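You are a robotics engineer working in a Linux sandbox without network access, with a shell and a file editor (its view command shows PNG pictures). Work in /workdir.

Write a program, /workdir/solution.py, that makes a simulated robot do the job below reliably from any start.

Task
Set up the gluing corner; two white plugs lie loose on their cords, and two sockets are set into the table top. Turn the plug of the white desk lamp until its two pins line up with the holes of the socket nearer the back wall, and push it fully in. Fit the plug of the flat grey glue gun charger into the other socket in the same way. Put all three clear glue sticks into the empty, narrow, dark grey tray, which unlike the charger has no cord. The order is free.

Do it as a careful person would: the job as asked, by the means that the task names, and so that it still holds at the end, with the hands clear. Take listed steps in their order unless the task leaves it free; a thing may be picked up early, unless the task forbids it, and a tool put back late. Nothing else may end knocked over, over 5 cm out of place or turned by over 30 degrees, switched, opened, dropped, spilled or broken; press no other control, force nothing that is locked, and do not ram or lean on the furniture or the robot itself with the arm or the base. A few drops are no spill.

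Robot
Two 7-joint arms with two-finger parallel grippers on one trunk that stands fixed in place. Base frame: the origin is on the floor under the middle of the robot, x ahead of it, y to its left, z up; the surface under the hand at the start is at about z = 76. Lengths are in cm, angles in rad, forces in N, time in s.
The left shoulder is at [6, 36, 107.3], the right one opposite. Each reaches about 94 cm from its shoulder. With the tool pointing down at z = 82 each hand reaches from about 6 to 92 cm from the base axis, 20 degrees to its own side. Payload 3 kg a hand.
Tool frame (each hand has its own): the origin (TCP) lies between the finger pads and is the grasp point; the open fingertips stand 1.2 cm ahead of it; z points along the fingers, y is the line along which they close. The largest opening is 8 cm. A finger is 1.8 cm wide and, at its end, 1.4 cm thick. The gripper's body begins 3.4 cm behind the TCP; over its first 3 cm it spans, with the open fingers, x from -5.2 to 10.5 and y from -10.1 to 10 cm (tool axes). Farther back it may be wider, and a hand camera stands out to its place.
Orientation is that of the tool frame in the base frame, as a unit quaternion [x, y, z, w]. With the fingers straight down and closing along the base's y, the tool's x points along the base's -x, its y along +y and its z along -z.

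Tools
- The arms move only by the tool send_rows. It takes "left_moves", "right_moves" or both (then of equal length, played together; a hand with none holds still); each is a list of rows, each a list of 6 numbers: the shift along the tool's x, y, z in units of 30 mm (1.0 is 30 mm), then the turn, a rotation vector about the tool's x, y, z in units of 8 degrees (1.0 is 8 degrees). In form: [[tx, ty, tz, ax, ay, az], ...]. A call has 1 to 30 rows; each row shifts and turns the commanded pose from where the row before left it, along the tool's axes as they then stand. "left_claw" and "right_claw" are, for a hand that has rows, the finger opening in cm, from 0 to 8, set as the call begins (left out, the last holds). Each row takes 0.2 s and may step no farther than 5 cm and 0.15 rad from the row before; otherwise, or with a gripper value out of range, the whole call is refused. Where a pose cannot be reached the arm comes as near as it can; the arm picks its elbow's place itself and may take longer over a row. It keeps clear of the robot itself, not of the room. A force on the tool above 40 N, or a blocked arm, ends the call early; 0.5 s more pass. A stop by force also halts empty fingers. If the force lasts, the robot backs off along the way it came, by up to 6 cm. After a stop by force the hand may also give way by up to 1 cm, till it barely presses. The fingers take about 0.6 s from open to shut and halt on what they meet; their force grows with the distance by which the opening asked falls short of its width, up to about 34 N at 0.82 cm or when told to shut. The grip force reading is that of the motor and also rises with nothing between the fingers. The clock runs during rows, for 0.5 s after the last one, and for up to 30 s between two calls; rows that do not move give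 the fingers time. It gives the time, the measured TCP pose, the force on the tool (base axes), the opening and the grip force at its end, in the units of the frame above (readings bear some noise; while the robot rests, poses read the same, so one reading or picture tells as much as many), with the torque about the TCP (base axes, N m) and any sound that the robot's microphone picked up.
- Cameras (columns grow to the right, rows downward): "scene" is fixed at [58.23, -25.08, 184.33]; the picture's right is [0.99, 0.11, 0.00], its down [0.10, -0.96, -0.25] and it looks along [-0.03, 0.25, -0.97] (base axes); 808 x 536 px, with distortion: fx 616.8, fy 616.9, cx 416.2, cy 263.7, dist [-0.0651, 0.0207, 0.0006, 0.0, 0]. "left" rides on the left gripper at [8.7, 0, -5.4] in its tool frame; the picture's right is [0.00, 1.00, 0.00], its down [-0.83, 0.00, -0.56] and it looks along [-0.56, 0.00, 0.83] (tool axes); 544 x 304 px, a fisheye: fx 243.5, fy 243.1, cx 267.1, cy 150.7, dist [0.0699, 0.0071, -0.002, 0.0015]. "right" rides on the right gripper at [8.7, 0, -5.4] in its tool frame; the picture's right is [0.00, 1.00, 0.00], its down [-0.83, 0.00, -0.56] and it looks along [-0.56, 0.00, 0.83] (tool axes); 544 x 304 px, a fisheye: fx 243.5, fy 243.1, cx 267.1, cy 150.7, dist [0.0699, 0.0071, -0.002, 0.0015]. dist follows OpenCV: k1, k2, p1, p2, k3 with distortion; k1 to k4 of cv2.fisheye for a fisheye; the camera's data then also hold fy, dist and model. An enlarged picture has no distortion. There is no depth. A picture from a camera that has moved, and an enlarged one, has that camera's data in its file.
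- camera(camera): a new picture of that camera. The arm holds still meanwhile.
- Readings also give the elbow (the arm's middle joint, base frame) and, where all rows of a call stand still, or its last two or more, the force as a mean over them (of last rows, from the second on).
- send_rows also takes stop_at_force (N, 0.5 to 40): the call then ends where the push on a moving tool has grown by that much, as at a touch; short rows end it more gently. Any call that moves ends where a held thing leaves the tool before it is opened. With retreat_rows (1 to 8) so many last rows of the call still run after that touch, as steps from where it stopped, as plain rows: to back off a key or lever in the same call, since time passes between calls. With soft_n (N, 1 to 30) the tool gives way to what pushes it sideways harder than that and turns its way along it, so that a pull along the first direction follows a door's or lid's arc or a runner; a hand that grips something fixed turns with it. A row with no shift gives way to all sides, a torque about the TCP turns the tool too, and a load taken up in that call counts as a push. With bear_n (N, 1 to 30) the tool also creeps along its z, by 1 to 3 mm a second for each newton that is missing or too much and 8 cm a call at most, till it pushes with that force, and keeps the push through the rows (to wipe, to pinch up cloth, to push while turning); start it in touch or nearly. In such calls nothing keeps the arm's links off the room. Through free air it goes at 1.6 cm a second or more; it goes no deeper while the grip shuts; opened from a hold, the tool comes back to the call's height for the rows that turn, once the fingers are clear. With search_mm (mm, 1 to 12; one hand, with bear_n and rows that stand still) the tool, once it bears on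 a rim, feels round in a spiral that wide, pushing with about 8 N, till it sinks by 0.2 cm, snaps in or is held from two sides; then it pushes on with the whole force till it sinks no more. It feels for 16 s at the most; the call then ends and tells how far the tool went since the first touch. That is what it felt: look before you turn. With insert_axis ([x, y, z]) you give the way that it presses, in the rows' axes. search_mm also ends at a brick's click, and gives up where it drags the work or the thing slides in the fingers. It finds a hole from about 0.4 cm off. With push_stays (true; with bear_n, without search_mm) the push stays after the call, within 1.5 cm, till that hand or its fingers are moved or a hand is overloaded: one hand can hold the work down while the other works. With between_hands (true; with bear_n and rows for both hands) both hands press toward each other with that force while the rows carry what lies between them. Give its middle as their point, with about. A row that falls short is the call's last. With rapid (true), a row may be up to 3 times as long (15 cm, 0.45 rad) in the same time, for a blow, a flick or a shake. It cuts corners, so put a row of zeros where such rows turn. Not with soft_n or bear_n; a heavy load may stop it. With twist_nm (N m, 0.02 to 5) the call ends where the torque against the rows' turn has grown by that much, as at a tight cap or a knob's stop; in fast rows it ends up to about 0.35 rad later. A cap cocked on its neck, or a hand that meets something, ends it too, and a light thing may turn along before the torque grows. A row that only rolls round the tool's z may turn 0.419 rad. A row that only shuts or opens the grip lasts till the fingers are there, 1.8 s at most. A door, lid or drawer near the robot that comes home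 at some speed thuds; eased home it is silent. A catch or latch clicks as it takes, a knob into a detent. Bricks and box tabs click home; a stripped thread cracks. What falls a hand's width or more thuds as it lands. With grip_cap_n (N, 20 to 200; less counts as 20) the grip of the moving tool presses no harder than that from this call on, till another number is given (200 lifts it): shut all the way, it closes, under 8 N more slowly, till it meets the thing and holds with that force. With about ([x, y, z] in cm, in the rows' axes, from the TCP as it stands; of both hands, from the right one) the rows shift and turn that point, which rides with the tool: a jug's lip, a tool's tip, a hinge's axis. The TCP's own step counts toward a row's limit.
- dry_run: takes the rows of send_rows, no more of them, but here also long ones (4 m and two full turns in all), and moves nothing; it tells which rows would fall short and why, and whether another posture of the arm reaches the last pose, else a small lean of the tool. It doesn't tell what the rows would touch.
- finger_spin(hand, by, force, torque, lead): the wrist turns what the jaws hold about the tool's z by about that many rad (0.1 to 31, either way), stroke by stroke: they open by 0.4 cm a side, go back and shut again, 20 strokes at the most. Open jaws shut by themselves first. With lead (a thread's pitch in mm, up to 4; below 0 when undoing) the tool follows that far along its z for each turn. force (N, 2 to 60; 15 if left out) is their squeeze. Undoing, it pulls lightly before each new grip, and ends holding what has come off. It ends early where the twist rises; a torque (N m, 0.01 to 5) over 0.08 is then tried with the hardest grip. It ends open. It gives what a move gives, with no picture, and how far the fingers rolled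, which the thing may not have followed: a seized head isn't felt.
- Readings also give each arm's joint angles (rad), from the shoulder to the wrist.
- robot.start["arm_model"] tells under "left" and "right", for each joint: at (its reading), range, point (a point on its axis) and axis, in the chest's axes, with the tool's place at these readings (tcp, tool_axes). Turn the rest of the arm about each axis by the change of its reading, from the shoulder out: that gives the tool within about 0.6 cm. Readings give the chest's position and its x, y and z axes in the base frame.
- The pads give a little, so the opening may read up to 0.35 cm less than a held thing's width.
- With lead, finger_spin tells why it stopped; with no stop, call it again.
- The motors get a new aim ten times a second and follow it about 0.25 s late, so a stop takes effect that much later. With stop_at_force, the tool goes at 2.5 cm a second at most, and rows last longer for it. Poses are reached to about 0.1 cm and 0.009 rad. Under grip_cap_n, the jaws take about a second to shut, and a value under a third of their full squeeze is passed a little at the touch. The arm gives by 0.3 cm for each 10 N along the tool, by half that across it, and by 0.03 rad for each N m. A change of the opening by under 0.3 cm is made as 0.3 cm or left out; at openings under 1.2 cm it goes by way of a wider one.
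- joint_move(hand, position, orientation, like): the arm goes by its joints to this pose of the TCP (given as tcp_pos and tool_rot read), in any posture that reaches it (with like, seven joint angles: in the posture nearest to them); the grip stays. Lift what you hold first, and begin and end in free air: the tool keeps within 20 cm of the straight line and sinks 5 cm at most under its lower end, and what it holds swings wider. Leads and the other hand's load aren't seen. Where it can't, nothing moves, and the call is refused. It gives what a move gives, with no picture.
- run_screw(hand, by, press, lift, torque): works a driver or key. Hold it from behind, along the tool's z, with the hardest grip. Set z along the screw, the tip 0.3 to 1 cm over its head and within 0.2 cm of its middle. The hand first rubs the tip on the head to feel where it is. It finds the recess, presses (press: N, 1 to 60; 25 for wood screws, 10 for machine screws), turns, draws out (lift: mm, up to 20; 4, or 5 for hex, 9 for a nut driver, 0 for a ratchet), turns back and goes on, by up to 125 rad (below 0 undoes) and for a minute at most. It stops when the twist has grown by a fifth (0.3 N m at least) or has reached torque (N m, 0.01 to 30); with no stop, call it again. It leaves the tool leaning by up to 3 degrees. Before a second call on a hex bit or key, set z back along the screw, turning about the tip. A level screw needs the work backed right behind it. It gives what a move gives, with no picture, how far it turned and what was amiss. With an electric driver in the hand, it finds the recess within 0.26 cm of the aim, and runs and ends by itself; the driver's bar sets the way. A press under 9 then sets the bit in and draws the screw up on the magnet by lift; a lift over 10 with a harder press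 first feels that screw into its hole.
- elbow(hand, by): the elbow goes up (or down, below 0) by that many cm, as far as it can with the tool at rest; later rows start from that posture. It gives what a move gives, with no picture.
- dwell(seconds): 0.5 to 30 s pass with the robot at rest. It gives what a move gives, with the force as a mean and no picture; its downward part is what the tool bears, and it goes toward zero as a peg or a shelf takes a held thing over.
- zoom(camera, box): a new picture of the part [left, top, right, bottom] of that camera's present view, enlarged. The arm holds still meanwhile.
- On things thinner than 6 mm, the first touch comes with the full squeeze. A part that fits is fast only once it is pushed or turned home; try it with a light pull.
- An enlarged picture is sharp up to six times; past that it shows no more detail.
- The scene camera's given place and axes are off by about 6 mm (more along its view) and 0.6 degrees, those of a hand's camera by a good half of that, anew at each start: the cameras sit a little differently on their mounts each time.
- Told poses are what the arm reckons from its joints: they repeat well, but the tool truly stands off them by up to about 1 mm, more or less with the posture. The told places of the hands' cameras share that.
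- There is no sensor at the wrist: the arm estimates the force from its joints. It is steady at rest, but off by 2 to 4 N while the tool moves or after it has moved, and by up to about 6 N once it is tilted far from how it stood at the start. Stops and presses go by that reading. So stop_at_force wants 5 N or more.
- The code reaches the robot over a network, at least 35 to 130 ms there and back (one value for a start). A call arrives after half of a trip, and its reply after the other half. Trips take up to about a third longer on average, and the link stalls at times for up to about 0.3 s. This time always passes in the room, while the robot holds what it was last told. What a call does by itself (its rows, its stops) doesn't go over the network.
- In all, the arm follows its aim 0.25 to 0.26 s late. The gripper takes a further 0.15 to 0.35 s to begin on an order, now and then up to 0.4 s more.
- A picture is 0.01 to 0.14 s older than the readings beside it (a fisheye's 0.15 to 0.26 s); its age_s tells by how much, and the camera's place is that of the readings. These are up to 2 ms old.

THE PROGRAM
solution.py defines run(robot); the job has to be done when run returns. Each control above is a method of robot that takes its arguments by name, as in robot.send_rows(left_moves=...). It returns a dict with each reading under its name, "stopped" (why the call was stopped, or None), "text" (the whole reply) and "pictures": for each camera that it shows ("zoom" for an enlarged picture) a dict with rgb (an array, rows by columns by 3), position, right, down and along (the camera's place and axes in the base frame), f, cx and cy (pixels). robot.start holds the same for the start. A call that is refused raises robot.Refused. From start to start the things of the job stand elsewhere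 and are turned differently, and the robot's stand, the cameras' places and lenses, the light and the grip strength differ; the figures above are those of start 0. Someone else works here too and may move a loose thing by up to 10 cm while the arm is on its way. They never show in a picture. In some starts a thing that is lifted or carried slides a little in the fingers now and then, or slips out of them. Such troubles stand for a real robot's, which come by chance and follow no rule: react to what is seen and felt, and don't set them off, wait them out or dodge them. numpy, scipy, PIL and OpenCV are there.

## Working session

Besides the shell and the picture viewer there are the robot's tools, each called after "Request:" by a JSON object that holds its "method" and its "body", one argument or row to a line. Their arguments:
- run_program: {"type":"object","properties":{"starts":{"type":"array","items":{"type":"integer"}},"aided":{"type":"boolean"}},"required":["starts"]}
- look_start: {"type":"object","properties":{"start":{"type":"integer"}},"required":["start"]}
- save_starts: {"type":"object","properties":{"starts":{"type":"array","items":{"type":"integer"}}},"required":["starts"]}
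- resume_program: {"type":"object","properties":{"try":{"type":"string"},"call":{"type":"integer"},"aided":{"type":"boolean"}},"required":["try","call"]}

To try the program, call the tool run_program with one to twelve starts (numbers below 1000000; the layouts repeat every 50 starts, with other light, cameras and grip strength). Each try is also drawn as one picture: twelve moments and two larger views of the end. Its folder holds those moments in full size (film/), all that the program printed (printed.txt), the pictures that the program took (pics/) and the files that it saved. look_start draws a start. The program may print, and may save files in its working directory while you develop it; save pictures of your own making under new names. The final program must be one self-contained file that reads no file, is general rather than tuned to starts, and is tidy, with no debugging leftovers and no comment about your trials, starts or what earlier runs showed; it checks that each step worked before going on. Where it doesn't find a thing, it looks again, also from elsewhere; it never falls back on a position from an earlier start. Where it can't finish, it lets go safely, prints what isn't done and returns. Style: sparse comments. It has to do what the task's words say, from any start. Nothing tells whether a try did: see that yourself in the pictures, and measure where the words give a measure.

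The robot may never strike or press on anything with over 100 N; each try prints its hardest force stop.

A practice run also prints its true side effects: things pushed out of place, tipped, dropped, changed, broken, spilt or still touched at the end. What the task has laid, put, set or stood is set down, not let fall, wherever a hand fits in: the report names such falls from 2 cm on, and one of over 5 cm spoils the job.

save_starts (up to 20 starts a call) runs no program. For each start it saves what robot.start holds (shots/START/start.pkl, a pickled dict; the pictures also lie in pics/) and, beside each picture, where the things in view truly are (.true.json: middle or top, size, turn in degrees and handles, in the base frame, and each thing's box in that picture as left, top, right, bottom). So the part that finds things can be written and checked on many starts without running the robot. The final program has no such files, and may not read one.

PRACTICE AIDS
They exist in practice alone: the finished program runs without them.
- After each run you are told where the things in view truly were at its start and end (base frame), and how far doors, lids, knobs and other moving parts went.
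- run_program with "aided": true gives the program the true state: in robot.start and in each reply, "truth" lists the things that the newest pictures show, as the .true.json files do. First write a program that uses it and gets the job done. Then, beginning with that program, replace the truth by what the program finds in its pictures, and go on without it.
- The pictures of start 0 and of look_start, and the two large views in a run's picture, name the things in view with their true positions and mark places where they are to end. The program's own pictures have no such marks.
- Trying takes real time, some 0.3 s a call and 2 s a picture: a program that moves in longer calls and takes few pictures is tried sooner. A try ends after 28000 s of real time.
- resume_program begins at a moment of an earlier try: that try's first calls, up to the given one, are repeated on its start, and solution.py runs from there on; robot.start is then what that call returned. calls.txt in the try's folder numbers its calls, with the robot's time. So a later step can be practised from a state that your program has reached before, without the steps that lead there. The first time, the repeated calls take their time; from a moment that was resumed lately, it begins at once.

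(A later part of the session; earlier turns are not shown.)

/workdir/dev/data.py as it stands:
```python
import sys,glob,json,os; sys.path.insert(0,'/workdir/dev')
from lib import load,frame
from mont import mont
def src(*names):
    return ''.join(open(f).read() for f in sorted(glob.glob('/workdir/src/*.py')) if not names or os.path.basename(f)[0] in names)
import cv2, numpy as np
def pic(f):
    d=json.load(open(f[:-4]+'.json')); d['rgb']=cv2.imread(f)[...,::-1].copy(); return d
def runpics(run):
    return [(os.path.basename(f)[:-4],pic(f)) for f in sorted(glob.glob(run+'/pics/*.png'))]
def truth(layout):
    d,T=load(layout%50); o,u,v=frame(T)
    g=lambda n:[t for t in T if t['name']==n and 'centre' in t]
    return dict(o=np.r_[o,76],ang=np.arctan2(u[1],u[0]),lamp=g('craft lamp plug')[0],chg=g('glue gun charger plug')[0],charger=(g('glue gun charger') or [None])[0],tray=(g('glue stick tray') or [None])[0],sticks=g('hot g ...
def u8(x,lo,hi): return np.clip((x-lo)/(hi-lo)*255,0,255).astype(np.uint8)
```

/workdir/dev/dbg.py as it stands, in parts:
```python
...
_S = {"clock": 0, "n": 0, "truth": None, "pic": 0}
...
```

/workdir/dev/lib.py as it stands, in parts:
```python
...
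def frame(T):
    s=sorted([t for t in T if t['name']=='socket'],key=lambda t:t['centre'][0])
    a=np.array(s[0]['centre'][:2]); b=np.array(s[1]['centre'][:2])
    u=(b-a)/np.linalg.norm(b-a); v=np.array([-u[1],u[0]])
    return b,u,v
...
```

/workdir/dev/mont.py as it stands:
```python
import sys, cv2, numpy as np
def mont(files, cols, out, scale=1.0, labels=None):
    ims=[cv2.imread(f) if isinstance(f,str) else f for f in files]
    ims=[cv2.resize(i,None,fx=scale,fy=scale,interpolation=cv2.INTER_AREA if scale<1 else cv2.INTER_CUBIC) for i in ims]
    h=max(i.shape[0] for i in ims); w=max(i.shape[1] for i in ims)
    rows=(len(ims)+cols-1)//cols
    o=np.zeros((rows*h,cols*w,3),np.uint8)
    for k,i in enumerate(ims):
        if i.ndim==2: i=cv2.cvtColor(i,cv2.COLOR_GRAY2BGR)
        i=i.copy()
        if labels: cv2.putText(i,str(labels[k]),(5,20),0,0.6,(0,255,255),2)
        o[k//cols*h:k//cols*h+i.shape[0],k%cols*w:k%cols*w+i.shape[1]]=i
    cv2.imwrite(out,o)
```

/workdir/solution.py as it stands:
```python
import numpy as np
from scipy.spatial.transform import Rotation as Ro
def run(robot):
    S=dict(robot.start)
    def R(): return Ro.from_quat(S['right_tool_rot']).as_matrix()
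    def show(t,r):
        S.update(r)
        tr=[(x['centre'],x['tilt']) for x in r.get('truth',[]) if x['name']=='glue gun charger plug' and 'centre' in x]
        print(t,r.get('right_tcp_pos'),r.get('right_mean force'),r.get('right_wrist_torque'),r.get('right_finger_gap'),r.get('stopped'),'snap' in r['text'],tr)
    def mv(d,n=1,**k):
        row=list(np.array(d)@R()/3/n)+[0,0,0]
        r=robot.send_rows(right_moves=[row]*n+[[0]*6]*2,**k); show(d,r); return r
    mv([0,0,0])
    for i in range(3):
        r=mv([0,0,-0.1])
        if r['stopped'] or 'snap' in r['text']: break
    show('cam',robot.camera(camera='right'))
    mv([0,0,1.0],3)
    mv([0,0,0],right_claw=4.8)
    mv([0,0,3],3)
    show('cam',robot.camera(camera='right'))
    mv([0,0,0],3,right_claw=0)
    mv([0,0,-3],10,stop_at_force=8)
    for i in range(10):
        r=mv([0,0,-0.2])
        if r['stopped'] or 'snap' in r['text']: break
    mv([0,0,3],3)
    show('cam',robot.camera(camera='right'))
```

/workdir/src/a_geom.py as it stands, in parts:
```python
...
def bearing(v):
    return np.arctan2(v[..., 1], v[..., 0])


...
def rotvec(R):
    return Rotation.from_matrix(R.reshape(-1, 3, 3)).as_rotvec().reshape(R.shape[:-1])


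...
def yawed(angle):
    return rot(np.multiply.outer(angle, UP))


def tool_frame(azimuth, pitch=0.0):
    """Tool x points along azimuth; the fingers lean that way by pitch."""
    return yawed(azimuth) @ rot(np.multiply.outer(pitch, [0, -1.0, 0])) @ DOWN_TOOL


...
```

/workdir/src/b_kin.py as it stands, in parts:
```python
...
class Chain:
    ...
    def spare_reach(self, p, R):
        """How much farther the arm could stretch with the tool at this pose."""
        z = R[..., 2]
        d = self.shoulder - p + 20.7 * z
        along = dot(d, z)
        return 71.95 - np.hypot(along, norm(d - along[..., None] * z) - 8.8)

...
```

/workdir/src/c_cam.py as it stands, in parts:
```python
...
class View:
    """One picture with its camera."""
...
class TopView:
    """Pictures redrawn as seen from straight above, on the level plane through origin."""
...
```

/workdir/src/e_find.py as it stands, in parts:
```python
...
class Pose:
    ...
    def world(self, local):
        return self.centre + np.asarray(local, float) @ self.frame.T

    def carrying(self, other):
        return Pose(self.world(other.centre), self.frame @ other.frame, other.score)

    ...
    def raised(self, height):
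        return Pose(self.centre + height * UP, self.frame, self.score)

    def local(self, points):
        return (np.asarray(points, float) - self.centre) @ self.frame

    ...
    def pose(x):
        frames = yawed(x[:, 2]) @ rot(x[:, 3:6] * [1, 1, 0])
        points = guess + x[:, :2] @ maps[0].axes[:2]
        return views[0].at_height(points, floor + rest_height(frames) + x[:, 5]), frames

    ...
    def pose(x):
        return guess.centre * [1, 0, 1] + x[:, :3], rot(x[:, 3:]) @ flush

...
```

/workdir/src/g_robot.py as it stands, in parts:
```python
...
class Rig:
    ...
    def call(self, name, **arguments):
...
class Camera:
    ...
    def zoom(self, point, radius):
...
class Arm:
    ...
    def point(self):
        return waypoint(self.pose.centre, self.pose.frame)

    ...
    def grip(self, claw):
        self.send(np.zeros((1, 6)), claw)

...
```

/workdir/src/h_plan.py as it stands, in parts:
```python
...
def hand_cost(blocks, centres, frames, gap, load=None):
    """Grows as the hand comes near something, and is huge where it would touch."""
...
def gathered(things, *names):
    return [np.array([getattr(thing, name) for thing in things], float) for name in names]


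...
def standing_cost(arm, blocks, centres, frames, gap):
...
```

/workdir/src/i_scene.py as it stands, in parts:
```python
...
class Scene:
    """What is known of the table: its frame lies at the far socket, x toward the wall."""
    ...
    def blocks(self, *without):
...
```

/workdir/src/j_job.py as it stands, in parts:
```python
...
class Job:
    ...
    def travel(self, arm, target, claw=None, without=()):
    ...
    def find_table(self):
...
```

```bash
cd /workdir && cat > dev/t_why2.py <<'EOF'
import sys; sys.path.insert(0,'/workdir/dev')
from data import *
exec(src())
def note(*a): pass
check=note_call=note
class FR:
    def __init__(s,d): s.start=d
for i in map(int,sys.argv[1:]):
    T=truth(i); J=Job(FR(T['start'])); table=Pose(T['o']+[0,0,.9],yawed(T['ang'])); S=J.scene=Scene(table)
    S.plugs={n:Pose(np.r_[T[k]['centre'][:2],79.05],yawed(np.radians(T[k]['yaw']))) for n,k in (('lamp','lamp'),('charger','chg'))}
    S.devices['lamp']=Pose(table.world([-3,25,-.9]),table.frame@yawed(np.pi))
    if T['charger']: S.devices['charger']=Pose(T['charger']['centre'],yawed(np.radians(T['charger']['yaw'])))
    arm=J.rig.arms[0]; n='lamp'; S.windings[n]=0; B=S.blocks(n+' plug'); P=S.plugs[n]
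    c,f,oc=gathered(PLUG.grasps,'centre','frame','score')
    res=[]
    for a in range(-50,51,5):
      for r in range(-30,31,5):
        F=P.frame@yawed(np.radians(a))@rot([0,np.radians(r),0])
        cc=P.centre+c@F.T
        sc=standing_cost(arm,B,cc,F@f,6.2)
        k=sc.argmin()
        if sc[k]<4: res.append((np.hypot(a,r),a,r,round(sc[k],1),int(np.degrees(np.arcsin(f[k][2,0])))))
    res.sort()
    yo=[x for x in res if x[2]==0][:1]; ro=[x for x in res if x[1]==0][:1]
    print(i,table.local(P.centre)[:2].round(),'best',[tuple(map(float,x[1:])) for x in res[:2]],'yaw only',[x[1] for x in yo],'roll only',[x[2] for x in ro])
EOF
OMP_NUM_THREADS=1 python3 dev/t_why2.py 1 2 8 9 11 20 25 28 29 31 32 35 38 44 45 48
```

```text
1 [-7. 10.] best [(-30.0, 25.0, 2.4, 32.0), (-25.0, 30.0, 3.1, 25.0)] yaw only [-50] roll only []
2 [0. 8.] best [(15.0, 20.0, 2.1, 32.0), (20.0, 15.0, 2.4, 45.0)] yaw only [35] roll only [30]
8 [3. 8.] best [(0.0, 5.0, 2.1, 50.0), (5.0, 0.0, 2.0, 50.0)] yaw only [5] roll only [5]
9 [2. 9.] best [(-15.0, 10.0, 2.3, 50.0), (-10.0, 15.0, 2.7, 50.0)] yaw only [-20] roll only [25]
11 [ 0. 13.] best [] yaw only [] roll only []
20 [-8.  3.] best [(0.0, 5.0, 1.2, -29.0), (5.0, 0.0, 1.5, 45.0)] yaw only [5] roll only [5]
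25 [-5. 11.] best [(0.0, 0.0, 4.0, 25.0), (0.0, 5.0, 1.4, -29.0)] yaw only [0] roll only [0]
28 [-17.  24.] best [(-5.0, -5.0, 2.2, 50.0), (-10.0, 0.0, 2.0, 50.0)] yaw only [-10] roll only [-10]
29 [-7. 12.] best [(-5.0, 0.0, 1.8, 45.0), (0.0, -5.0, 2.2, 39.0)] yaw only [-5] roll only [-5]
31 [-17.  29.] best [(0.0, -10.0, 3.5, 0.0), (10.0, 0.0, 1.5, 50.0)] yaw only [10] roll only [-10]
32 [ 4. 10.] best [] yaw only [] roll only []
35 [ 0. 11.] best [(-10.0, -5.0, 1.1, 50.0), (-5.0, -10.0, 1.4, 50.0)] yaw only [-15] roll only [-15]
38 [-22.  22.] best [(5.0, -10.0, 2.2, 39.0), (10.0, -5.0, 2.3, 50.0)] yaw only [15] roll only [-15]
44 [-1. 12.] best [(-15.0, 10.0, 2.7, 50.0), (-10.0, 15.0, 2.6, 39.0)] yaw only [-20] roll only [25]
45 [ 3. 13.] best [(-15.0, -10.0, 1.4, 50.0), (-10.0, -15.0, 1.9, 50.0)] yaw only [-20] roll only [-30]
48 [-13.  -7.] best [(-15.0, 5.0, 2.0, 50.0), (-15.0, 10.0, 1.6, 32.0)] yaw only [-20] roll only [25]
```

```bash
cd /workdir && python3 - <<'EOF'
import sys; sys.path.insert(0,'/workdir/dev')
from data import *
exec(src('a','c','d','e'))
ims=[];L=[1,2,8,9,11,31,32,35,44,45,48,27]
for i in L:
    T=truth(i); v=View(T['start']['pictures']['scene'])
    top=TopView([v],[*T['o'][:2],77.5],T['ang']-np.pi/2,(-45,30),(-32,14),0.14)
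    ims.append(np.clip(top.rgb[::-1,:,::-1],0,255).astype(np.uint8))
mont(ims,3,'dev/a.png',1,L)
EOF
```

```text
(no output)
```

View /workdir/dev/a.png

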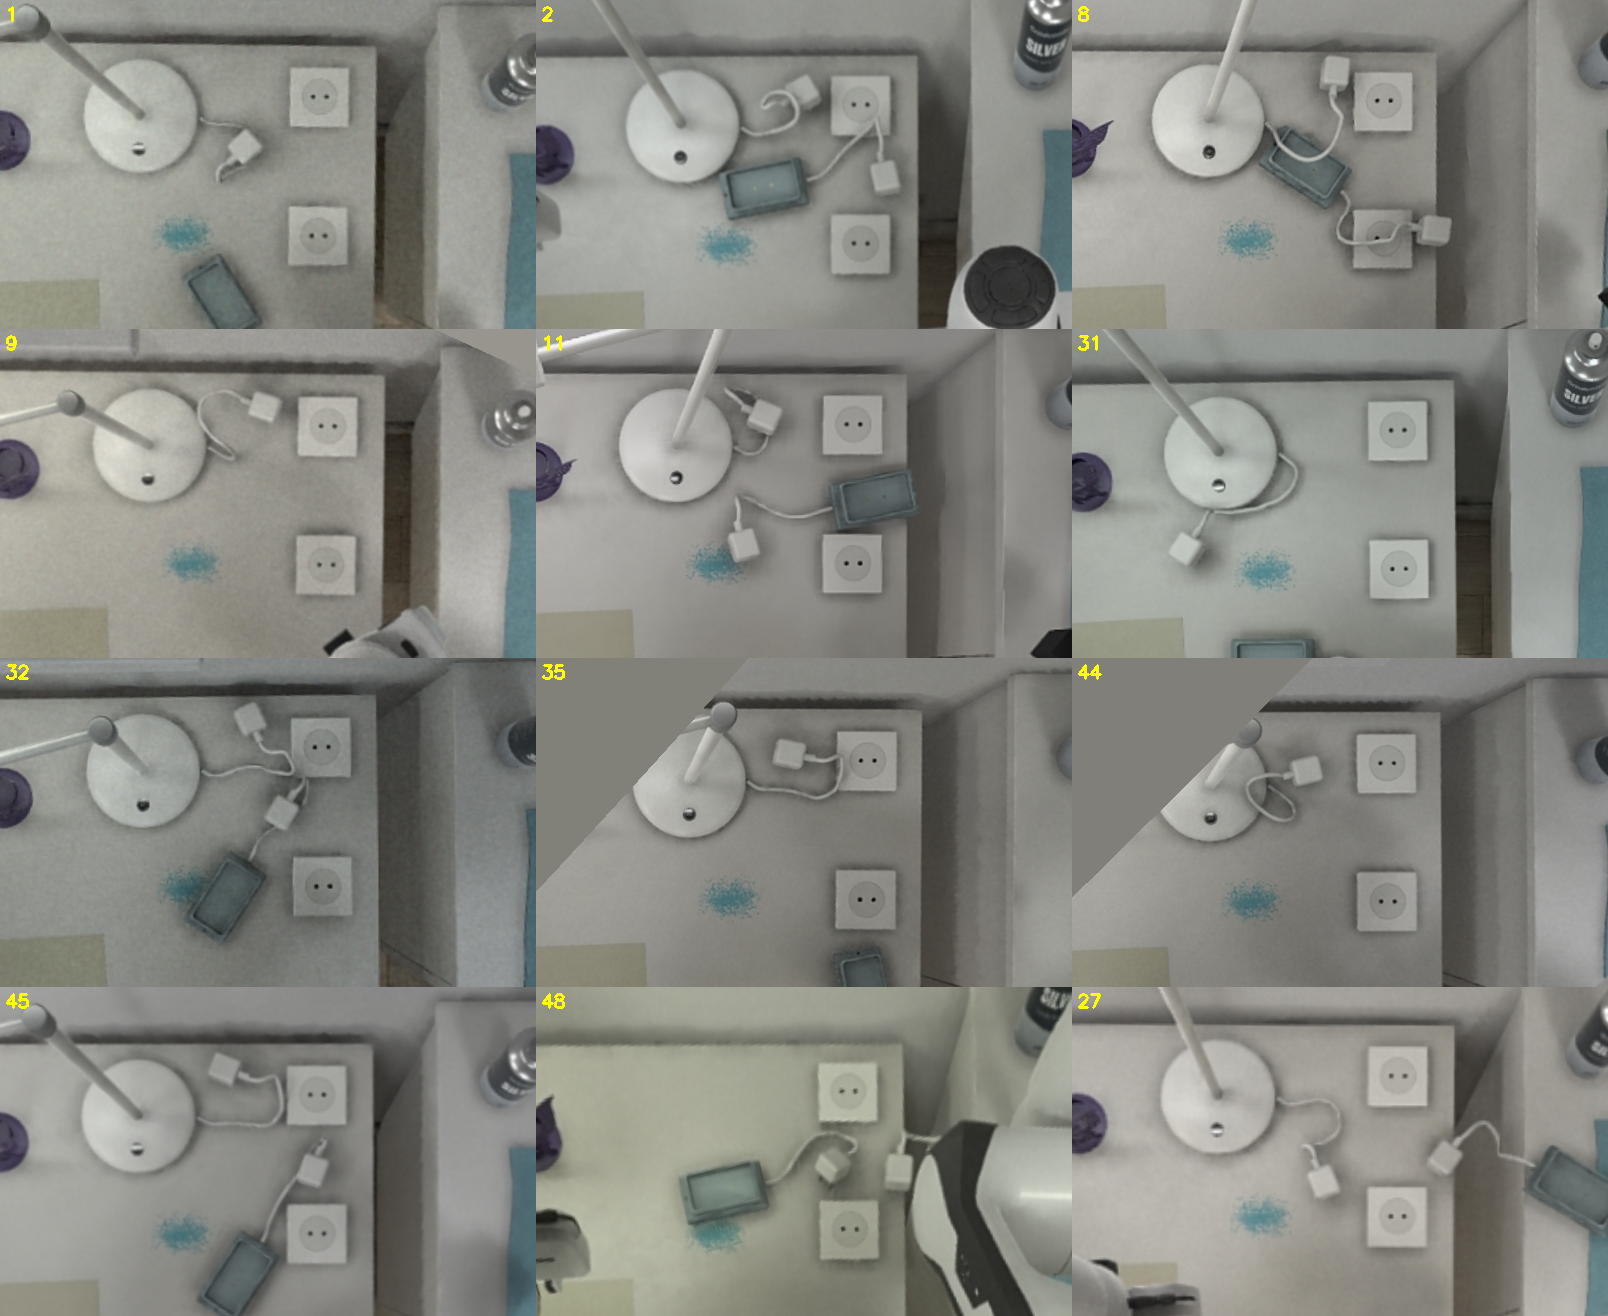

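```bash
cd /workdir && cat > dev/exp.py <<'EOF'
import sys,glob
s=''.join(open(f).read() for f in sorted(glob.glob('/workdir/src/*.py')))+open('/workdir/dev/dbg.py').read()+'''
def tr(J,name,cam="right"):
    J.rig.call("camera",camera=cam)
    t=[t for t in _S["truth"] if t["name"]==name and "centre" in t]
    return t[0] if t else None
def show(J,tag,name,cam="right"):
    t=tr(J,name,cam); a=J.rig.arms[0]
    note(tag,"gap %.2f"%a.gap,"F",a.force,"tool yaw %.0f"%np.degrees(a.point[5]),t and (t["centre"],t["yaw"],t["tilt"])); return t
def setup(robot):
    J=Job(robot); J.find_table(); return J
'''+open(sys.argv[1]).read()
compile(s,'solution.py','exec'); open('/workdir/solution.py','w').write(s)
EOF
cat > dev/e6.py <<'EOF'
def run(robot):
    J=setup(robot); arm=J.rig.arms[0]; N="glue gun charger plug"
    t=[t for t in robot.start["truth"] if t["name"]==N and "centre" in t][0]
    P=Pose(np.r_[t["centre"][:2],79.05],yawed(np.radians(t["yaw"]))); home=P
    g=Pose([0,0,0.5],tool_frame(np.pi/2))
    J.travel(arm,P.carrying(g).raised(5),6.5)
    for a,r in ((15,0),(25,0),(35,0),(-25,0),(-40,0),(0,15),(0,28),(20,20),(-30,-22)):
        t=show(J,"before",N)
        if t["tilt"]>25: break
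        P=Pose(np.r_[t["centre"][:2],79.05],yawed(np.radians(t["yaw"])))
        T=Pose(P.centre,P.frame@yawed(np.radians(a))@rot([0,np.radians(r),0])).carrying(g)
        arm.go(T.centre+4*UP,T.frame,6.5); arm.go(T.centre,T.frame,pace=0.4,stop_at_force=10)
        arm.grip(0); show(J,"  shut %d %d"%(a,r),N)
        arm.go(T.centre+1.5*UP,pace=0.4); show(J,"  lifted",N)
        arm.camera.zoom(arm.pose.centre,4)
        H=home.carrying(g)
        arm.go(H.centre+1*UP,H.frame,pace=0.5); arm.go(H.centre-0.1*UP,H.frame,pace=0.3,stop_at_force=6)
        arm.grip(6.5); arm.go(H.centre+5*UP)
    for d,a in (((0,0),45),((0,0),-45),((4,0),0),((0,4),0),((-4,0),0),((0,0),90),((6,6),-60)):
        t=show(J,"before",N)
        if t["tilt"]>45: break
        P=Pose(np.r_[t["centre"][:2],79.05],yawed(np.radians(t["yaw"])))
        T=P.carrying(g)
        arm.go(T.centre+4*UP,T.frame,6.5); arm.go(T.centre,T.frame,pace=0.4,stop_at_force=10); arm.grip(0)
        arm.go(T.centre+1*UP); F=yawed(np.radians(a))@T.frame; c=T.centre+[*d,0]
        arm.go(c+UP,F,pace=0.5); arm.go(c-0.1*UP,F,pace=0.3,stop_at_force=6); show(J,"  moved %s %d"%(d,a),N)
        arm.grip(4.1); show(J,"  caged",N); arm.grip(6.5); arm.go(c+5*UP)
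    show(J,"end",N)
EOF
python3 dev/exp.py dev/e6.py
```

```text
(no output)
```

Request:
{"method": "run_program", "body": {
  "starts": [13],
  "aided": true
}}

```text
start 13: the program ran to its end; ended at 211 s after 196 calls; force stops 0; side effects: none; picture: runs/012_start13/film.png
truly, at the start (base frame, cm): glue gun charger plug middle [48.8, -25.4, 78.1], turned 39.0 degrees; socket middle [73.3, -28.3, 75.8], turned -95.0 degrees; craft lamp plug middle [79.1, -14.6, 78.1], turned 114.0 degrees; socket middle [92.7, -30.1, 75.8], turned -95.0 degrees; hot glue stick middle [28.2, 9.6, 76.3], turned -121.0 degrees; glue stick tray top [46.7, -2.3, 76.2], turned 23.0 degrees; hot glue stick middle [42.2, -17.6, 76.3], turned 115.0 degrees; hot glue stick middle [28.4, -7.5, 76.3], turned -93.0 degrees; glue stick tray middle [46.7, -2.3, 76.9], turned 23.0 degrees; silicone glue mat middle [60.9, 15.6, 76.1], turned -93.0 degrees; glue gun charger middle [62.0, -9.2, 77.0], turned -95.0 degrees; glue gun charger cord middle [56.9, -23.3, 77.6]; polishing cloth middle [67.6, -64.1, 88.3], its own corners [[56.1, -49.9, 88.3], [53.4, -74.7, 88.3], [78.4, -77.7, 88.3], [81.1, -52.9, 88.4]], 100% lying open; cordless glue gun middle [42.3, 38.6, 82.4], turned -95.0 degrees
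truly, at the end (base frame, cm): glue gun charger plug middle [54.1, -17.7, 78.1], turned 55.0 degrees; socket middle [73.3, -28.3, 75.8], turned -95.0 degrees; craft lamp plug middle [79.1, -14.6, 78.1], turned 114.0 degrees; socket middle [92.7, -30.1, 75.8], turned -95.0 degrees; hot glue stick middle [28.2, 9.6, 76.3], turned -121.0 degrees; glue stick tray top [46.7, -2.3, 76.2], turned 23.0 degrees; hot glue stick middle [42.2, -17.6, 76.3], turned 115.0 degrees; hot glue stick middle [28.4, -7.5, 76.3], turned -93.0 degrees; glue gun charger cord middle [63.2, -15.0, 77.3]; glue stick tray middle [46.7, -2.3, 76.9], turned 23.0 degrees; glue gun charger middle [66.8, -1.3, 77.0], turned -83.0 degrees; silicone glue mat middle [61.0, 17.2, 76.1], turned -91.0 degrees; craft lamp cord middle [86.4, -15.6, 77.3]; lamp key middle [87.2, -4.5, 78.0], slid to -0.0 (shut 0.0, open 0.2); craft lamp middle [92.0, -5.0, 95.9], turned -95.0 degrees; cordless glue gun middle [42.3, 38.6, 82.4], turned -95.0 degrees
truly, parts that move: lamp key slides from 0 (shut) to 2 (open) mm: -0 at the start, -0 to -0 on the way, -0 at the end
```

```bash
cd /workdir && cat runs/012_start13/log.txt | cut -c1-170
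```

```text
[2 0s] table 1.05 0.88 0.91
[2 0s] travel right [48.80 -25.40 84.55] 0.23
[4 5s] before gap 6.50 F [-1.40 2.20 1.00] tool yaw 129 ((48.80 -25.40 78.10) 39.00 6)
[8 10s]   shut 15 0 gap 3.65 F [0.19 2.31 2.56] tool yaw 144 ((48.80 -25.40 78.10) 50.00 5)
[10 11s]   lifted gap 3.65 F [-0.90 1.90 -4.00] tool yaw 144 ((48.80 -25.30 79.70) 50.00 5)
[13 14s]    stopped: stopped in row 1 (right hand): the force on the tool changed by as much as was asked; the commanded pose now l
[16 16s] before gap 6.44 F [-0.60 2.50 -0.50] tool yaw 129 ((48.60 -25.20 78.10) 36.00 0)
[20 21s]   shut 25 0 gap 3.60 F [0.90 1.26 1.22] tool yaw 151 ((48.40 -25.10 78.20) 61.00 2)
[22 22s]   lifted gap 3.60 F [0.50 1.30 -2.20] tool yaw 151 ((48.50 -25.20 79.70) 61.00 2)
[28 28s] before gap 6.50 F [-0.50 1.40 -0.20] tool yaw 129 ((48.70 -25.30 78.10) 40.00 2)
[32 33s]   shut 35 0 gap 5.19 F [-0.16 1.35 0.98] tool yaw 165 ((48.70 -25.30 78.20) 40.00 2)
[34 34s]   lifted gap 5.19 F [-0.70 2.10 -0.40] tool yaw 165 ((48.70 -25.30 79.60) 40.00 1)
[37 38s]    stopped: stopped in row 1 (right hand): the force on the tool changed by as much as was asked; the commanded pose now l
[40 40s] before gap 6.47 F [-0.80 2.20 1.50] tool yaw 129 ((47.70 -26.30 78.10) 23.00 11)
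[44 46s]   shut -25 0 gap 3.65 F [0.02 0.49 2.61] tool yaw 88 ((47.70 -25.80 78.10) 1.00 10)
[46 47s]   lifted gap 3.65 F [-1.00 1.30 -0.90] tool yaw 88 ((47.70 -25.80 79.50) 1.00 10)
[49 52s]    stopped: stopped in row 1 (right hand): the force on the tool changed by as much as was asked; the commanded pose now l
[52 54s] before gap 6.44 F [0.40 1.60 -0.40] tool yaw 129 ((48.70 -25.10 78.10) 38.00 14)
[56 60s]   shut -40 0 gap 5.22 F [-0.16 2.01 4.36] tool yaw 88 ((48.60 -24.90 78.10) 33.00 8)
[58 61s]   lifted gap 5.22 F [0.90 0.80 -1.60] tool yaw 88 ((48.60 -25.10 79.10) 33.00 8)
[61 65s]    stopped: stopped in row 1 (right hand): the force on the tool changed by as much as was asked; the commanded pose now l
[64 67s] before gap 6.53 F [0.50 0.50 0.80] tool yaw 129 ((49.80 -24.50 78.10) 52.00 8)
[68 72s]   shut 0 15 gap 3.94 F [-0.50 1.36 0.39] tool yaw 142 ((49.80 -24.50 78.10) 49.00 10)
[70 73s]   lifted gap 3.94 F [0.30 0.10 -2.60] tool yaw 142 ((49.80 -24.50 79.70) 49.00 10)
[73 77s]    stopped: stopped in row 1 (right hand): the force on the tool changed by as much as was asked; the commanded pose now l
[76 79s] before gap 6.50 F [-0.40 1.30 -1.40] tool yaw 129 ((48.70 -24.80 78.10) 35.00 0)
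[80 85s]   shut 0 28 gap 4.18 F [-0.42 1.68 0.31] tool yaw 125 ((48.80 -24.80 78.20) 35.00 0)
[82 86s]   lifted gap 4.18 F [0.20 3.60 -2.00] tool yaw 125 ((48.80 -24.80 79.70) 35.00 0)
[85 90s]    stopped: stopped in row 1 (right hand): the force on the tool changed by as much as was asked; the commanded pose now l
[88 92s] before gap 6.47 F [-0.90 0.60 -0.40] tool yaw 129 ((48.70 -25.30 78.10) 35.00 5)
[92 98s]   shut 20 20 gap 4.06 F [0.28 0.74 2.25] tool yaw 145 ((48.30 -25.00 78.20) 51.00 11)
[94 98s]   lifted gap 4.03 F [0.50 1.30 -3.00] tool yaw 145 ((48.20 -25.00 79.60) 51.00 11)
[97 102s]    stopped: stopped in row 1 (right hand): the force on the tool changed by as much as was asked; the commanded pose now l
[100 104s] before gap 6.50 F [-0.50 2.10 -0.60] tool yaw 129 ((48.40 -24.30 78.10) 35.00 0)
[104 110s]   shut -30 -22 gap 5.45 F [-0.75 0.91 0.79] tool yaw 95 ((48.40 -24.30 78.20) 34.00 0)
[106 111s]   lifted gap 5.45 F [-0.10 1.80 -0.70] tool yaw 95 ((48.40 -24.30 79.70) 34.00 0)
[108 114s]    stopped: stopped in row 10 (right hand): the held thing left the tool; the commanded pose is now the measured one
[109 115s]    stopped: stopped in row 3 (right hand): the force on the tool changed by as much as was asked; the commanded pose now l
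[112 117s] before gap 6.53 F [0.30 0.40 0.20] tool yaw 124 ((49.10 -25.40 78.10) 34.00 5)
[118 127s]    stopped: stopped in row 1 (right hand): the force on the tool changed by as much as was asked; the commanded pose now l
[119 127s]   moved (0, 0) 45 gap 3.60 F [-1.10 -0.10 0.20] tool yaw 169 ((49.10 -25.40 78.10) 79.00 5)
[121 128s]   caged gap 4.09 F [-0.90 0.32 0.88] tool yaw 169 ((49.30 -25.30 78.10) 71.00 9)
[124 130s] before gap 6.50 F [0.70 2.20 -0.20] tool yaw 169 ((49.90 -24.80 78.10) 61.00 11)
[130 141s]    stopped: stopped in row 1 (right hand): the force on the tool changed by as much as was asked; the commanded pose now l
[131 141s]   moved (0, 0) -45 gap 3.60 F [0.70 0.60 1.40] tool yaw 106 ((49.90 -24.70 78.10) 16.00 11)
[133 143s]   caged gap 4.12 F [0.60 0.64 1.46] tool yaw 106 ((49.80 -24.80 78.10) 21.00 12)
[136 145s] before gap 6.50 F [0.80 1.10 -0.70] tool yaw 106 ((48.80 -25.10 78.10) 31.00 8)
[143 153s]   moved (4, 0) 0 gap 3.60 F [-0.60 0.80 1.20] tool yaw 121 ((52.80 -25.20 78.10) 31.00 8)
[145 154s]   caged gap 4.09 F [-0.74 0.90 0.95] tool yaw 121 ((52.70 -25.40 78.10) 32.00 10)
[148 157s] before gap 6.50 F [-0.50 1.20 -1.30] tool yaw 121 ((52.70 -25.40 78.10) 32.00 10)
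[155 164s]   moved (0, 4) 0 gap 3.60 F [0.10 1.40 2.20] tool yaw 122 ((52.60 -21.30 78.10) 32.00 10)
[157 166s]   caged gap 4.09 F [0.51 0.58 2.66] tool yaw 122 ((52.80 -21.70 78.10) 28.00 18)
[160 168s] before gap 6.50 F [-0.90 1.70 -0.70] tool yaw 122 ((52.80 -21.70 78.10) 28.00 18)
[167 176s]   moved (-4, 0) 0 gap 3.60 F [-0.30 0.60 3.50] tool yaw 118 ((48.90 -21.70 78.10) 28.00 18)
[169 178s]   caged gap 4.09 F [0.52 1.36 2.34] tool yaw 118 ((48.80 -21.50 78.10) 27.00 10)
[172 180s] before gap 6.50 F [-0.30 0.70 0.80] tool yaw 118 ((48.80 -21.50 78.10) 27.00 10)
[179 192s]   moved (0, 0) 90 gap 3.60 F [-0.60 0.40 4.80] tool yaw -153 ((48.80 -21.50 78.10) 117.00 9)
[181 193s]   caged gap 3.97 F [0.75 1.69 1.83] tool yaw -153 ((48.80 -21.50 78.10) 106.00 9)
[184 195s] before gap 6.47 F [0.30 0.40 0.10] tool yaw -153 ((49.50 -21.20 78.10) 81.00 10)
[191 207s]   moved (6, 6) -60 gap 3.60 F [-0.10 1.40 1.60] tool yaw 111 ((55.60 -15.20 78.10) 21.00 11)
[193 208s]   caged gap 4.12 F [-0.67 1.24 1.65] tool yaw 111 ((55.40 -15.30 78.10) 28.00 8)
[196 210s] end gap 6.50 F [-0.20 1.70 -0.20] tool yaw 111 ((54.10 -17.70 78.10) 55.00 11)
```

```bash
cd /workdir
cat > dev/t_why3.py <<'EOF'
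import sys; sys.path.insert(0,'/workdir/dev')
from data import *
exec(src())
def note(*a): pass
check=note_call=note
class FR:
    def __init__(s,d): s.start=d
rows=[]
for i in range(50):
    T=truth(i); J=Job(FR(T['start'])); table=Pose(T['o']+[0,0,.9],yawed(T['ang'])); S=J.scene=Scene(table)
    S.devices['lamp']=Pose(table.world([-3,25,-.9]),table.frame@yawed(np.pi))
    arm=J.rig.arms[0]; B=S.blocks()
    P=np.radians([0,20,30,40,45,50,55,60,65]); F=tool_frame(np.full(len(P),T['ang']),P); c=np.tile(table.world([0,0,2.0]),(len(P),1))
    rows.append((arm.chain.spare_reach(c,F)[5],i,np.degrees(T['ang']).round(),np.degrees(bearing(table.centre-arm.chain.shoulder)).round(),arm.chain.spare_reach(c,F).round(1),hand_cost(B,c,F,4.8).round(1)))
rows.sort(key=lambda r:r[0])
for r in rows[:8]+rows[24:26]+rows[-2:]: print(*r[1:])
EOF
OMP_NUM_THREADS=1 python3 dev/t_why3.py
```

```text
49 4.0 12.0 [-10.9  -5.   -3.   -1.7  -1.3  -1.2  -1.3  -1.5  -1.9] [122.4   1.9   0.    0.    0.    0.    0.    0.5   1.6]
29 2.0 9.0 [-10.6  -4.7  -2.6  -1.3  -1.   -0.9  -1.   -1.2  -1.6] [122.4   1.9   0.    0.    0.    0.    0.    0.5   1.6]
10 2.0 7.0 [-10.3  -4.4  -2.3  -1.1  -0.7  -0.6  -0.7  -1.   -1.5] [122.4   1.9   0.    0.    0.    0.    0.    0.5   1.6]
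46 -1.0 5.0 [-10.1  -4.2  -2.2  -0.9  -0.5  -0.4  -0.5  -0.8  -1.3] [122.4   1.9   0.    0.    0.    0.    0.    0.5   1.6]
5 3.0 13.0 [-10.1  -4.2  -2.1  -0.9  -0.5  -0.4  -0.4  -0.6  -0.9] [122.4   1.9   0.    0.    0.    0.    0.    0.5   1.6]
12 -4.0 8.0 [-10.   -4.1  -2.1  -0.8  -0.4  -0.3  -0.3  -0.4  -0.7] [122.4   1.9   0.    0.    0.    0.    0.    0.5   1.6]
4 1.0 6.0 [-9.8 -3.8 -1.8 -0.5 -0.2 -0.1 -0.2 -0.5 -0.9] [122.4   1.9   0.    0.    0.    0.    0.    0.5   1.6]
43 -6.0 7.0 [-9.6 -3.8 -1.8 -0.5 -0.1  0.   0.  -0.1 -0.3] [122.4   1.9   0.    0.    0.    0.    0.    0.5   1.6]
7 -38.0 -1.0 [-4.9 -0.1  1.6  2.8  3.2  3.5  3.8  3.9  4. ] [122.4   1.9   0.    0.    0.    0.    0.    0.5   1.6]
16 -40.0 0.0 [-4.1  0.4  2.   3.2  3.6  3.9  4.2  4.3  4.3] [122.4   1.9   0.    0.    0.    0.    0.    0.5   1.6]
35 -41.0 -8.0 [ 3.6  8.5 10.2 11.4 11.8 12.1 12.2 12.3 12.4] [122.4   1.9   0.    0.    0.    0.    0.    0.5   1.6]
15 -44.0 -12.0 [ 4.3  9.2 11.  12.1 12.5 12.8 12.9 13.  13.1] [122.4   1.9   0.    0.    0.    0.    0.    0.5   1.6]
```

```bash
cd /workdir && cat > dev/e7.py <<'EOF'
def run(robot):
    J=setup(robot); arm=J.rig.arms[0]; S=J.scene; u=S.table.frame[:,0]
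    note(arm.chain.low,arm.chain.high)
    for lean in (50,40):
        F=tool_frame(bearing(u),np.radians(lean))
        J.travel(arm,Pose(S.table.world([-6,0,8]),F),4.8)
        for d in (-5,-3,-2,-1.5,-1,-0.5,0,0.5):
            c=S.table.world([d,0,4.0]); arm.go(c,F)
            p=arm.pose
            note(lean,d,"spare want %.2f got %.2f"%(arm.chain.spare_reach(c[None],F[None])[0],arm.chain.spare_reach(p.centre[None],p.frame[None])[0]),"err",S.table.local(p.centre)-S.table.local(c),np.degrees(rotvec(p.frame@F.T)),arm.joints,arm.force)
EOF
python3 dev/exp.py dev/e7.py
```

```text
(no output)
```

Request:
{"method": "run_program", "body": {
  "starts": [49],
  "aided": true
}}

```text
start 49: the program ran to its end; ended at 25 s after 20 calls; force stops 0; side effects: none; picture: runs/013_start49/film.png
truly, at the start (base frame, cm): glue gun charger plug middle [71.0, -11.3, 78.1], turned 175.0 degrees; socket middle [75.9, -18.6, 75.8], turned -86.0 degrees; craft lamp plug middle [76.8, 3.4, 78.0], turned -83.0 degrees; socket middle [95.4, -17.3, 75.8], turned -86.0 degrees; hot glue stick middle [42.0, 2.8, 76.3], turned 12.0 degrees; glue stick tray top [28.6, 16.1, 76.2], turned -93.0 degrees; hot glue stick middle [52.2, -20.8, 76.3], turned 21.0 degrees; hot glue stick middle [44.7, 12.8, 76.3], turned 66.0 degrees; lamp arm middle [83.7, 28.7, 117.2], turned to -60.0 degrees (shut -60.0, open 60.0); silicone glue mat middle [56.9, 22.9, 76.1], turned -84.0 degrees; glue gun switch middle [34.7, 46.5, 89.1], slid to 0.0 (shut 0.0, open 0.7); plain butterfly candle holder middle [86.0, 27.2, 81.4], turned -94.0 degrees; glue gun trigger middle [34.8, 44.6, 83.6], slid to -0.0 (shut 0.0, open 0.8); glue gun charger middle [61.8, -1.4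, 77.0], turned -86.0 degrees; polishing cloth middle [75.9, -54.8, 88.3], its own corners [[62.3, -42.5, 88.3], [63.4, -67.5, 88.3], [88.7, -66.5, 88.3], [87.5, -41.6, 88.4]], 100% lying open; cordless glue gun middle [34.9, 42.8, 82.4], turned -86.0 degrees
truly, at the end (base frame, cm): glue gun charger plug middle [71.0, -11.0, 78.1], turned 176.0 degrees; socket middle [75.9, -18.6, 75.8], turned -86.0 degrees; craft lamp plug middle [76.8, 3.4, 78.0], turned -83.0 degrees; socket middle [95.4, -17.3, 75.8], turned -86.0 degrees; hot glue stick middle [42.0, 2.8, 76.3], turned 12.0 degrees; glue stick tray top [28.6, 16.1, 76.2], turned -93.0 degrees; hot glue stick middle [52.2, -20.8, 76.3], turned 21.0 degrees; hot glue stick middle [44.7, 12.8, 76.3], turned 66.0 degrees; craft lamp cord middle [81.0, 0.1, 76.8]; craft lamp middle [90.8, 7.5, 95.9], turned -86.0 degrees; lamp key middle [86.0, 7.1, 78.0], slid to -0.0 (shut 0.0, open 0.2); silver spray paint middle [95.3, -40.4, 95.8], turned -86.0 degrees; lamp arm middle [83.7, 28.7, 117.2], turned to -60.0 degrees (shut -60.0, open 60.0); silicone glue mat middle [56.9, 22.9, 76.1], turned -84.0 degrees; glue gun charger cord middle [66.9, -6.9, 79.1]; spray paint button middle [95.3, -40.4, 104.4], slid to -0.0 (shut 0.0, open 0.2)
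truly, parts that move: lamp arm turns from -60 (shut) to 60 (open) degrees: -60 at the start, -60 to -60 on the way, -60 at the end; glue gun switch slides from 0 (shut) to 7 (open) mm: 0 at the start, 0 to 0 on the way, 0 at the end; glue gun trigger slides from 0 (shut) to 8 (open) mm: -0 at the start, -0 to -0 on the way, -0 at the end; lamp key slides from 0 (shut) to 2 (open) mm: -0 at the start, -0 to -0 on the way, -0 at the end; spray paint button slides from 0 (shut) to 2 (open) mm: -0 at the start, -0 to -0 on the way, -0 at the end
```

```bash
cd /workdir && cat runs/013_start49/log.txt | cut -c1-230
```

```text
[2 0s] table 1.02 0.76 0.72
[2 0s] [-2.86 -1.73 -2.86 0.10 -2.86 -0.58 -3.65] [2.86 1.73 2.86 3.04 2.86 3.12 2.08]
[2 0s] travel right [88.15 -16.93 84.90] 0.53
[4 10s] 50 -5 spare want 5.15 got 5.19 err [-0.05 0.02 -0.02] [0.19 -0.05 -0.14] [0.29 1.21 -0.24 1.10 -0.97 -0.04 -1.90] [0.70 -1.00 3.40]
[5 10s] 50 -3 spare want 3.26 got 3.25 err [0.02 0.01 0.05] [0.08 0.05 -0.19] [0.20 1.28 -0.08 0.96 -0.92 0.05 -2.08] [0.30 -2.50 2.60]
[6 11s] 50 -2 spare want 2.31 got 2.33 err [-0.01 -0.01 0.03] [0.04 -0.21 -0.08] [0.17 1.33 -0.02 0.88 -0.89 0.09 -2.17] [-0.40 -1.50 2.80]
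[7 12s] 50 -1.50 spare want 1.84 got 1.84 err [-0.00 -0.05 -0.03] [-0.16 -0.21 0.08] [0.15 1.37 0.02 0.82 -0.87 0.12 -2.22] [0.50 -1.30 3.20]
[8 13s] 50 -1 spare want 1.36 got 1.37 err [-0.01 -0.03 -0.02] [0.09 0.20 0.07] [0.14 1.40 0.07 0.76 -0.84 0.15 -2.30] [0.50 -1.60 2.60]
[9 14s] 50 -0.50 spare want 0.89 got 0.90 err [-0.03 0.04 -0.01] [0.14 0.21 0.22] [0.13 1.45 0.11 0.69 -0.82 0.18 -2.36] [-0.50 -1.50 2.90]
[10 14s] 50 0 spare want 0.41 got 0.40 err [0.05 -0.05 0.11] [-0.07 -0.06 -0.13] [0.14 1.52 0.15 0.57 -0.78 0.23 -2.44] [0.30 -2.40 3.00]
[11 16s]    text: the right forearm leant on something, up to 6 N
[11 16s] 50 0.50 spare want -0.06 got 0.05 err [-0.11 0.07 0.07] [-0.12 -0.06 -0.03] [0.27 1.60 -0.23 0.45 -0.08 0.24 -2.74] [0.00 -2.00 3.80]
[11 16s] travel right [88.15 -16.93 84.90] 0.27
[12 18s]    text: the right forearm leant on something, up to 7 N
[13 19s] 40 -5 spare want 4.63 got 4.59 err [0.02 0.02 -0.04] [0.12 0.23 0.08] [0.34 1.17 -0.17 1.19 -0.09 0.12 -2.79] [0.50 -2.60 1.10]
[14 20s] 40 -3 spare want 2.72 got 2.71 err [0.01 0.02 0.10] [0.12 0.23 0.08] [0.31 1.25 -0.15 1.01 -0.09 0.20 -2.81] [0.00 -1.40 3.10]
[15 21s] 40 -2 spare want 1.76 got 1.68 err [0.06 -0.00 -0.07] [-0.29 -0.03 -0.44] [0.30 1.32 -0.15 0.90 -0.09 0.26 -2.80] [-0.80 -0.70 3.70]
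[16 22s] 40 -1.50 spare want 1.28 got 1.34 err [-0.01 -0.00 0.03] [0.24 -0.38 0.12] [0.29 1.34 -0.14 0.85 -0.09 0.27 -2.82] [-0.10 -1.60 3.40]
[17 23s] 40 -1 spare want 0.80 got 0.81 err [-0.04 -0.03 -0.05] [0.12 0.34 0.08] [0.28 1.38 -0.12 0.76 -0.09 0.32 -2.83] [-0.50 -1.10 2.40]
[18 24s] 40 -0.50 spare want 0.32 got 0.32 err [0.01 0.04 0.06] [-0.17 -0.03 0.22] [0.27 1.44 -0.13 0.65 -0.09 0.37 -2.83] [-0.30 -0.90 3.10]
[19 24s] 40 0 spare want -0.16 got 0.05 err [-0.19 0.00 0.07] [-0.12 -0.14 0.11] [0.26 1.54 -0.13 0.47 -0.07 0.45 -2.85] [-0.60 -0.70 1.90]
[20 25s]    text: right hand out of reach, approached as far as the arm can: row 1 (row 1: the arm is stretched; short by 0.9 cm and 0.0 rad)
[20 25s] 40 0.50 spare want -0.64 got 0.04 err [-0.69 -0.03 0.02] [-0.23 -0.14 0.07] [0.26 1.54 -0.13 0.47 -0.07 0.45 -2.85] [-0.50 -0.60 2.80]
```

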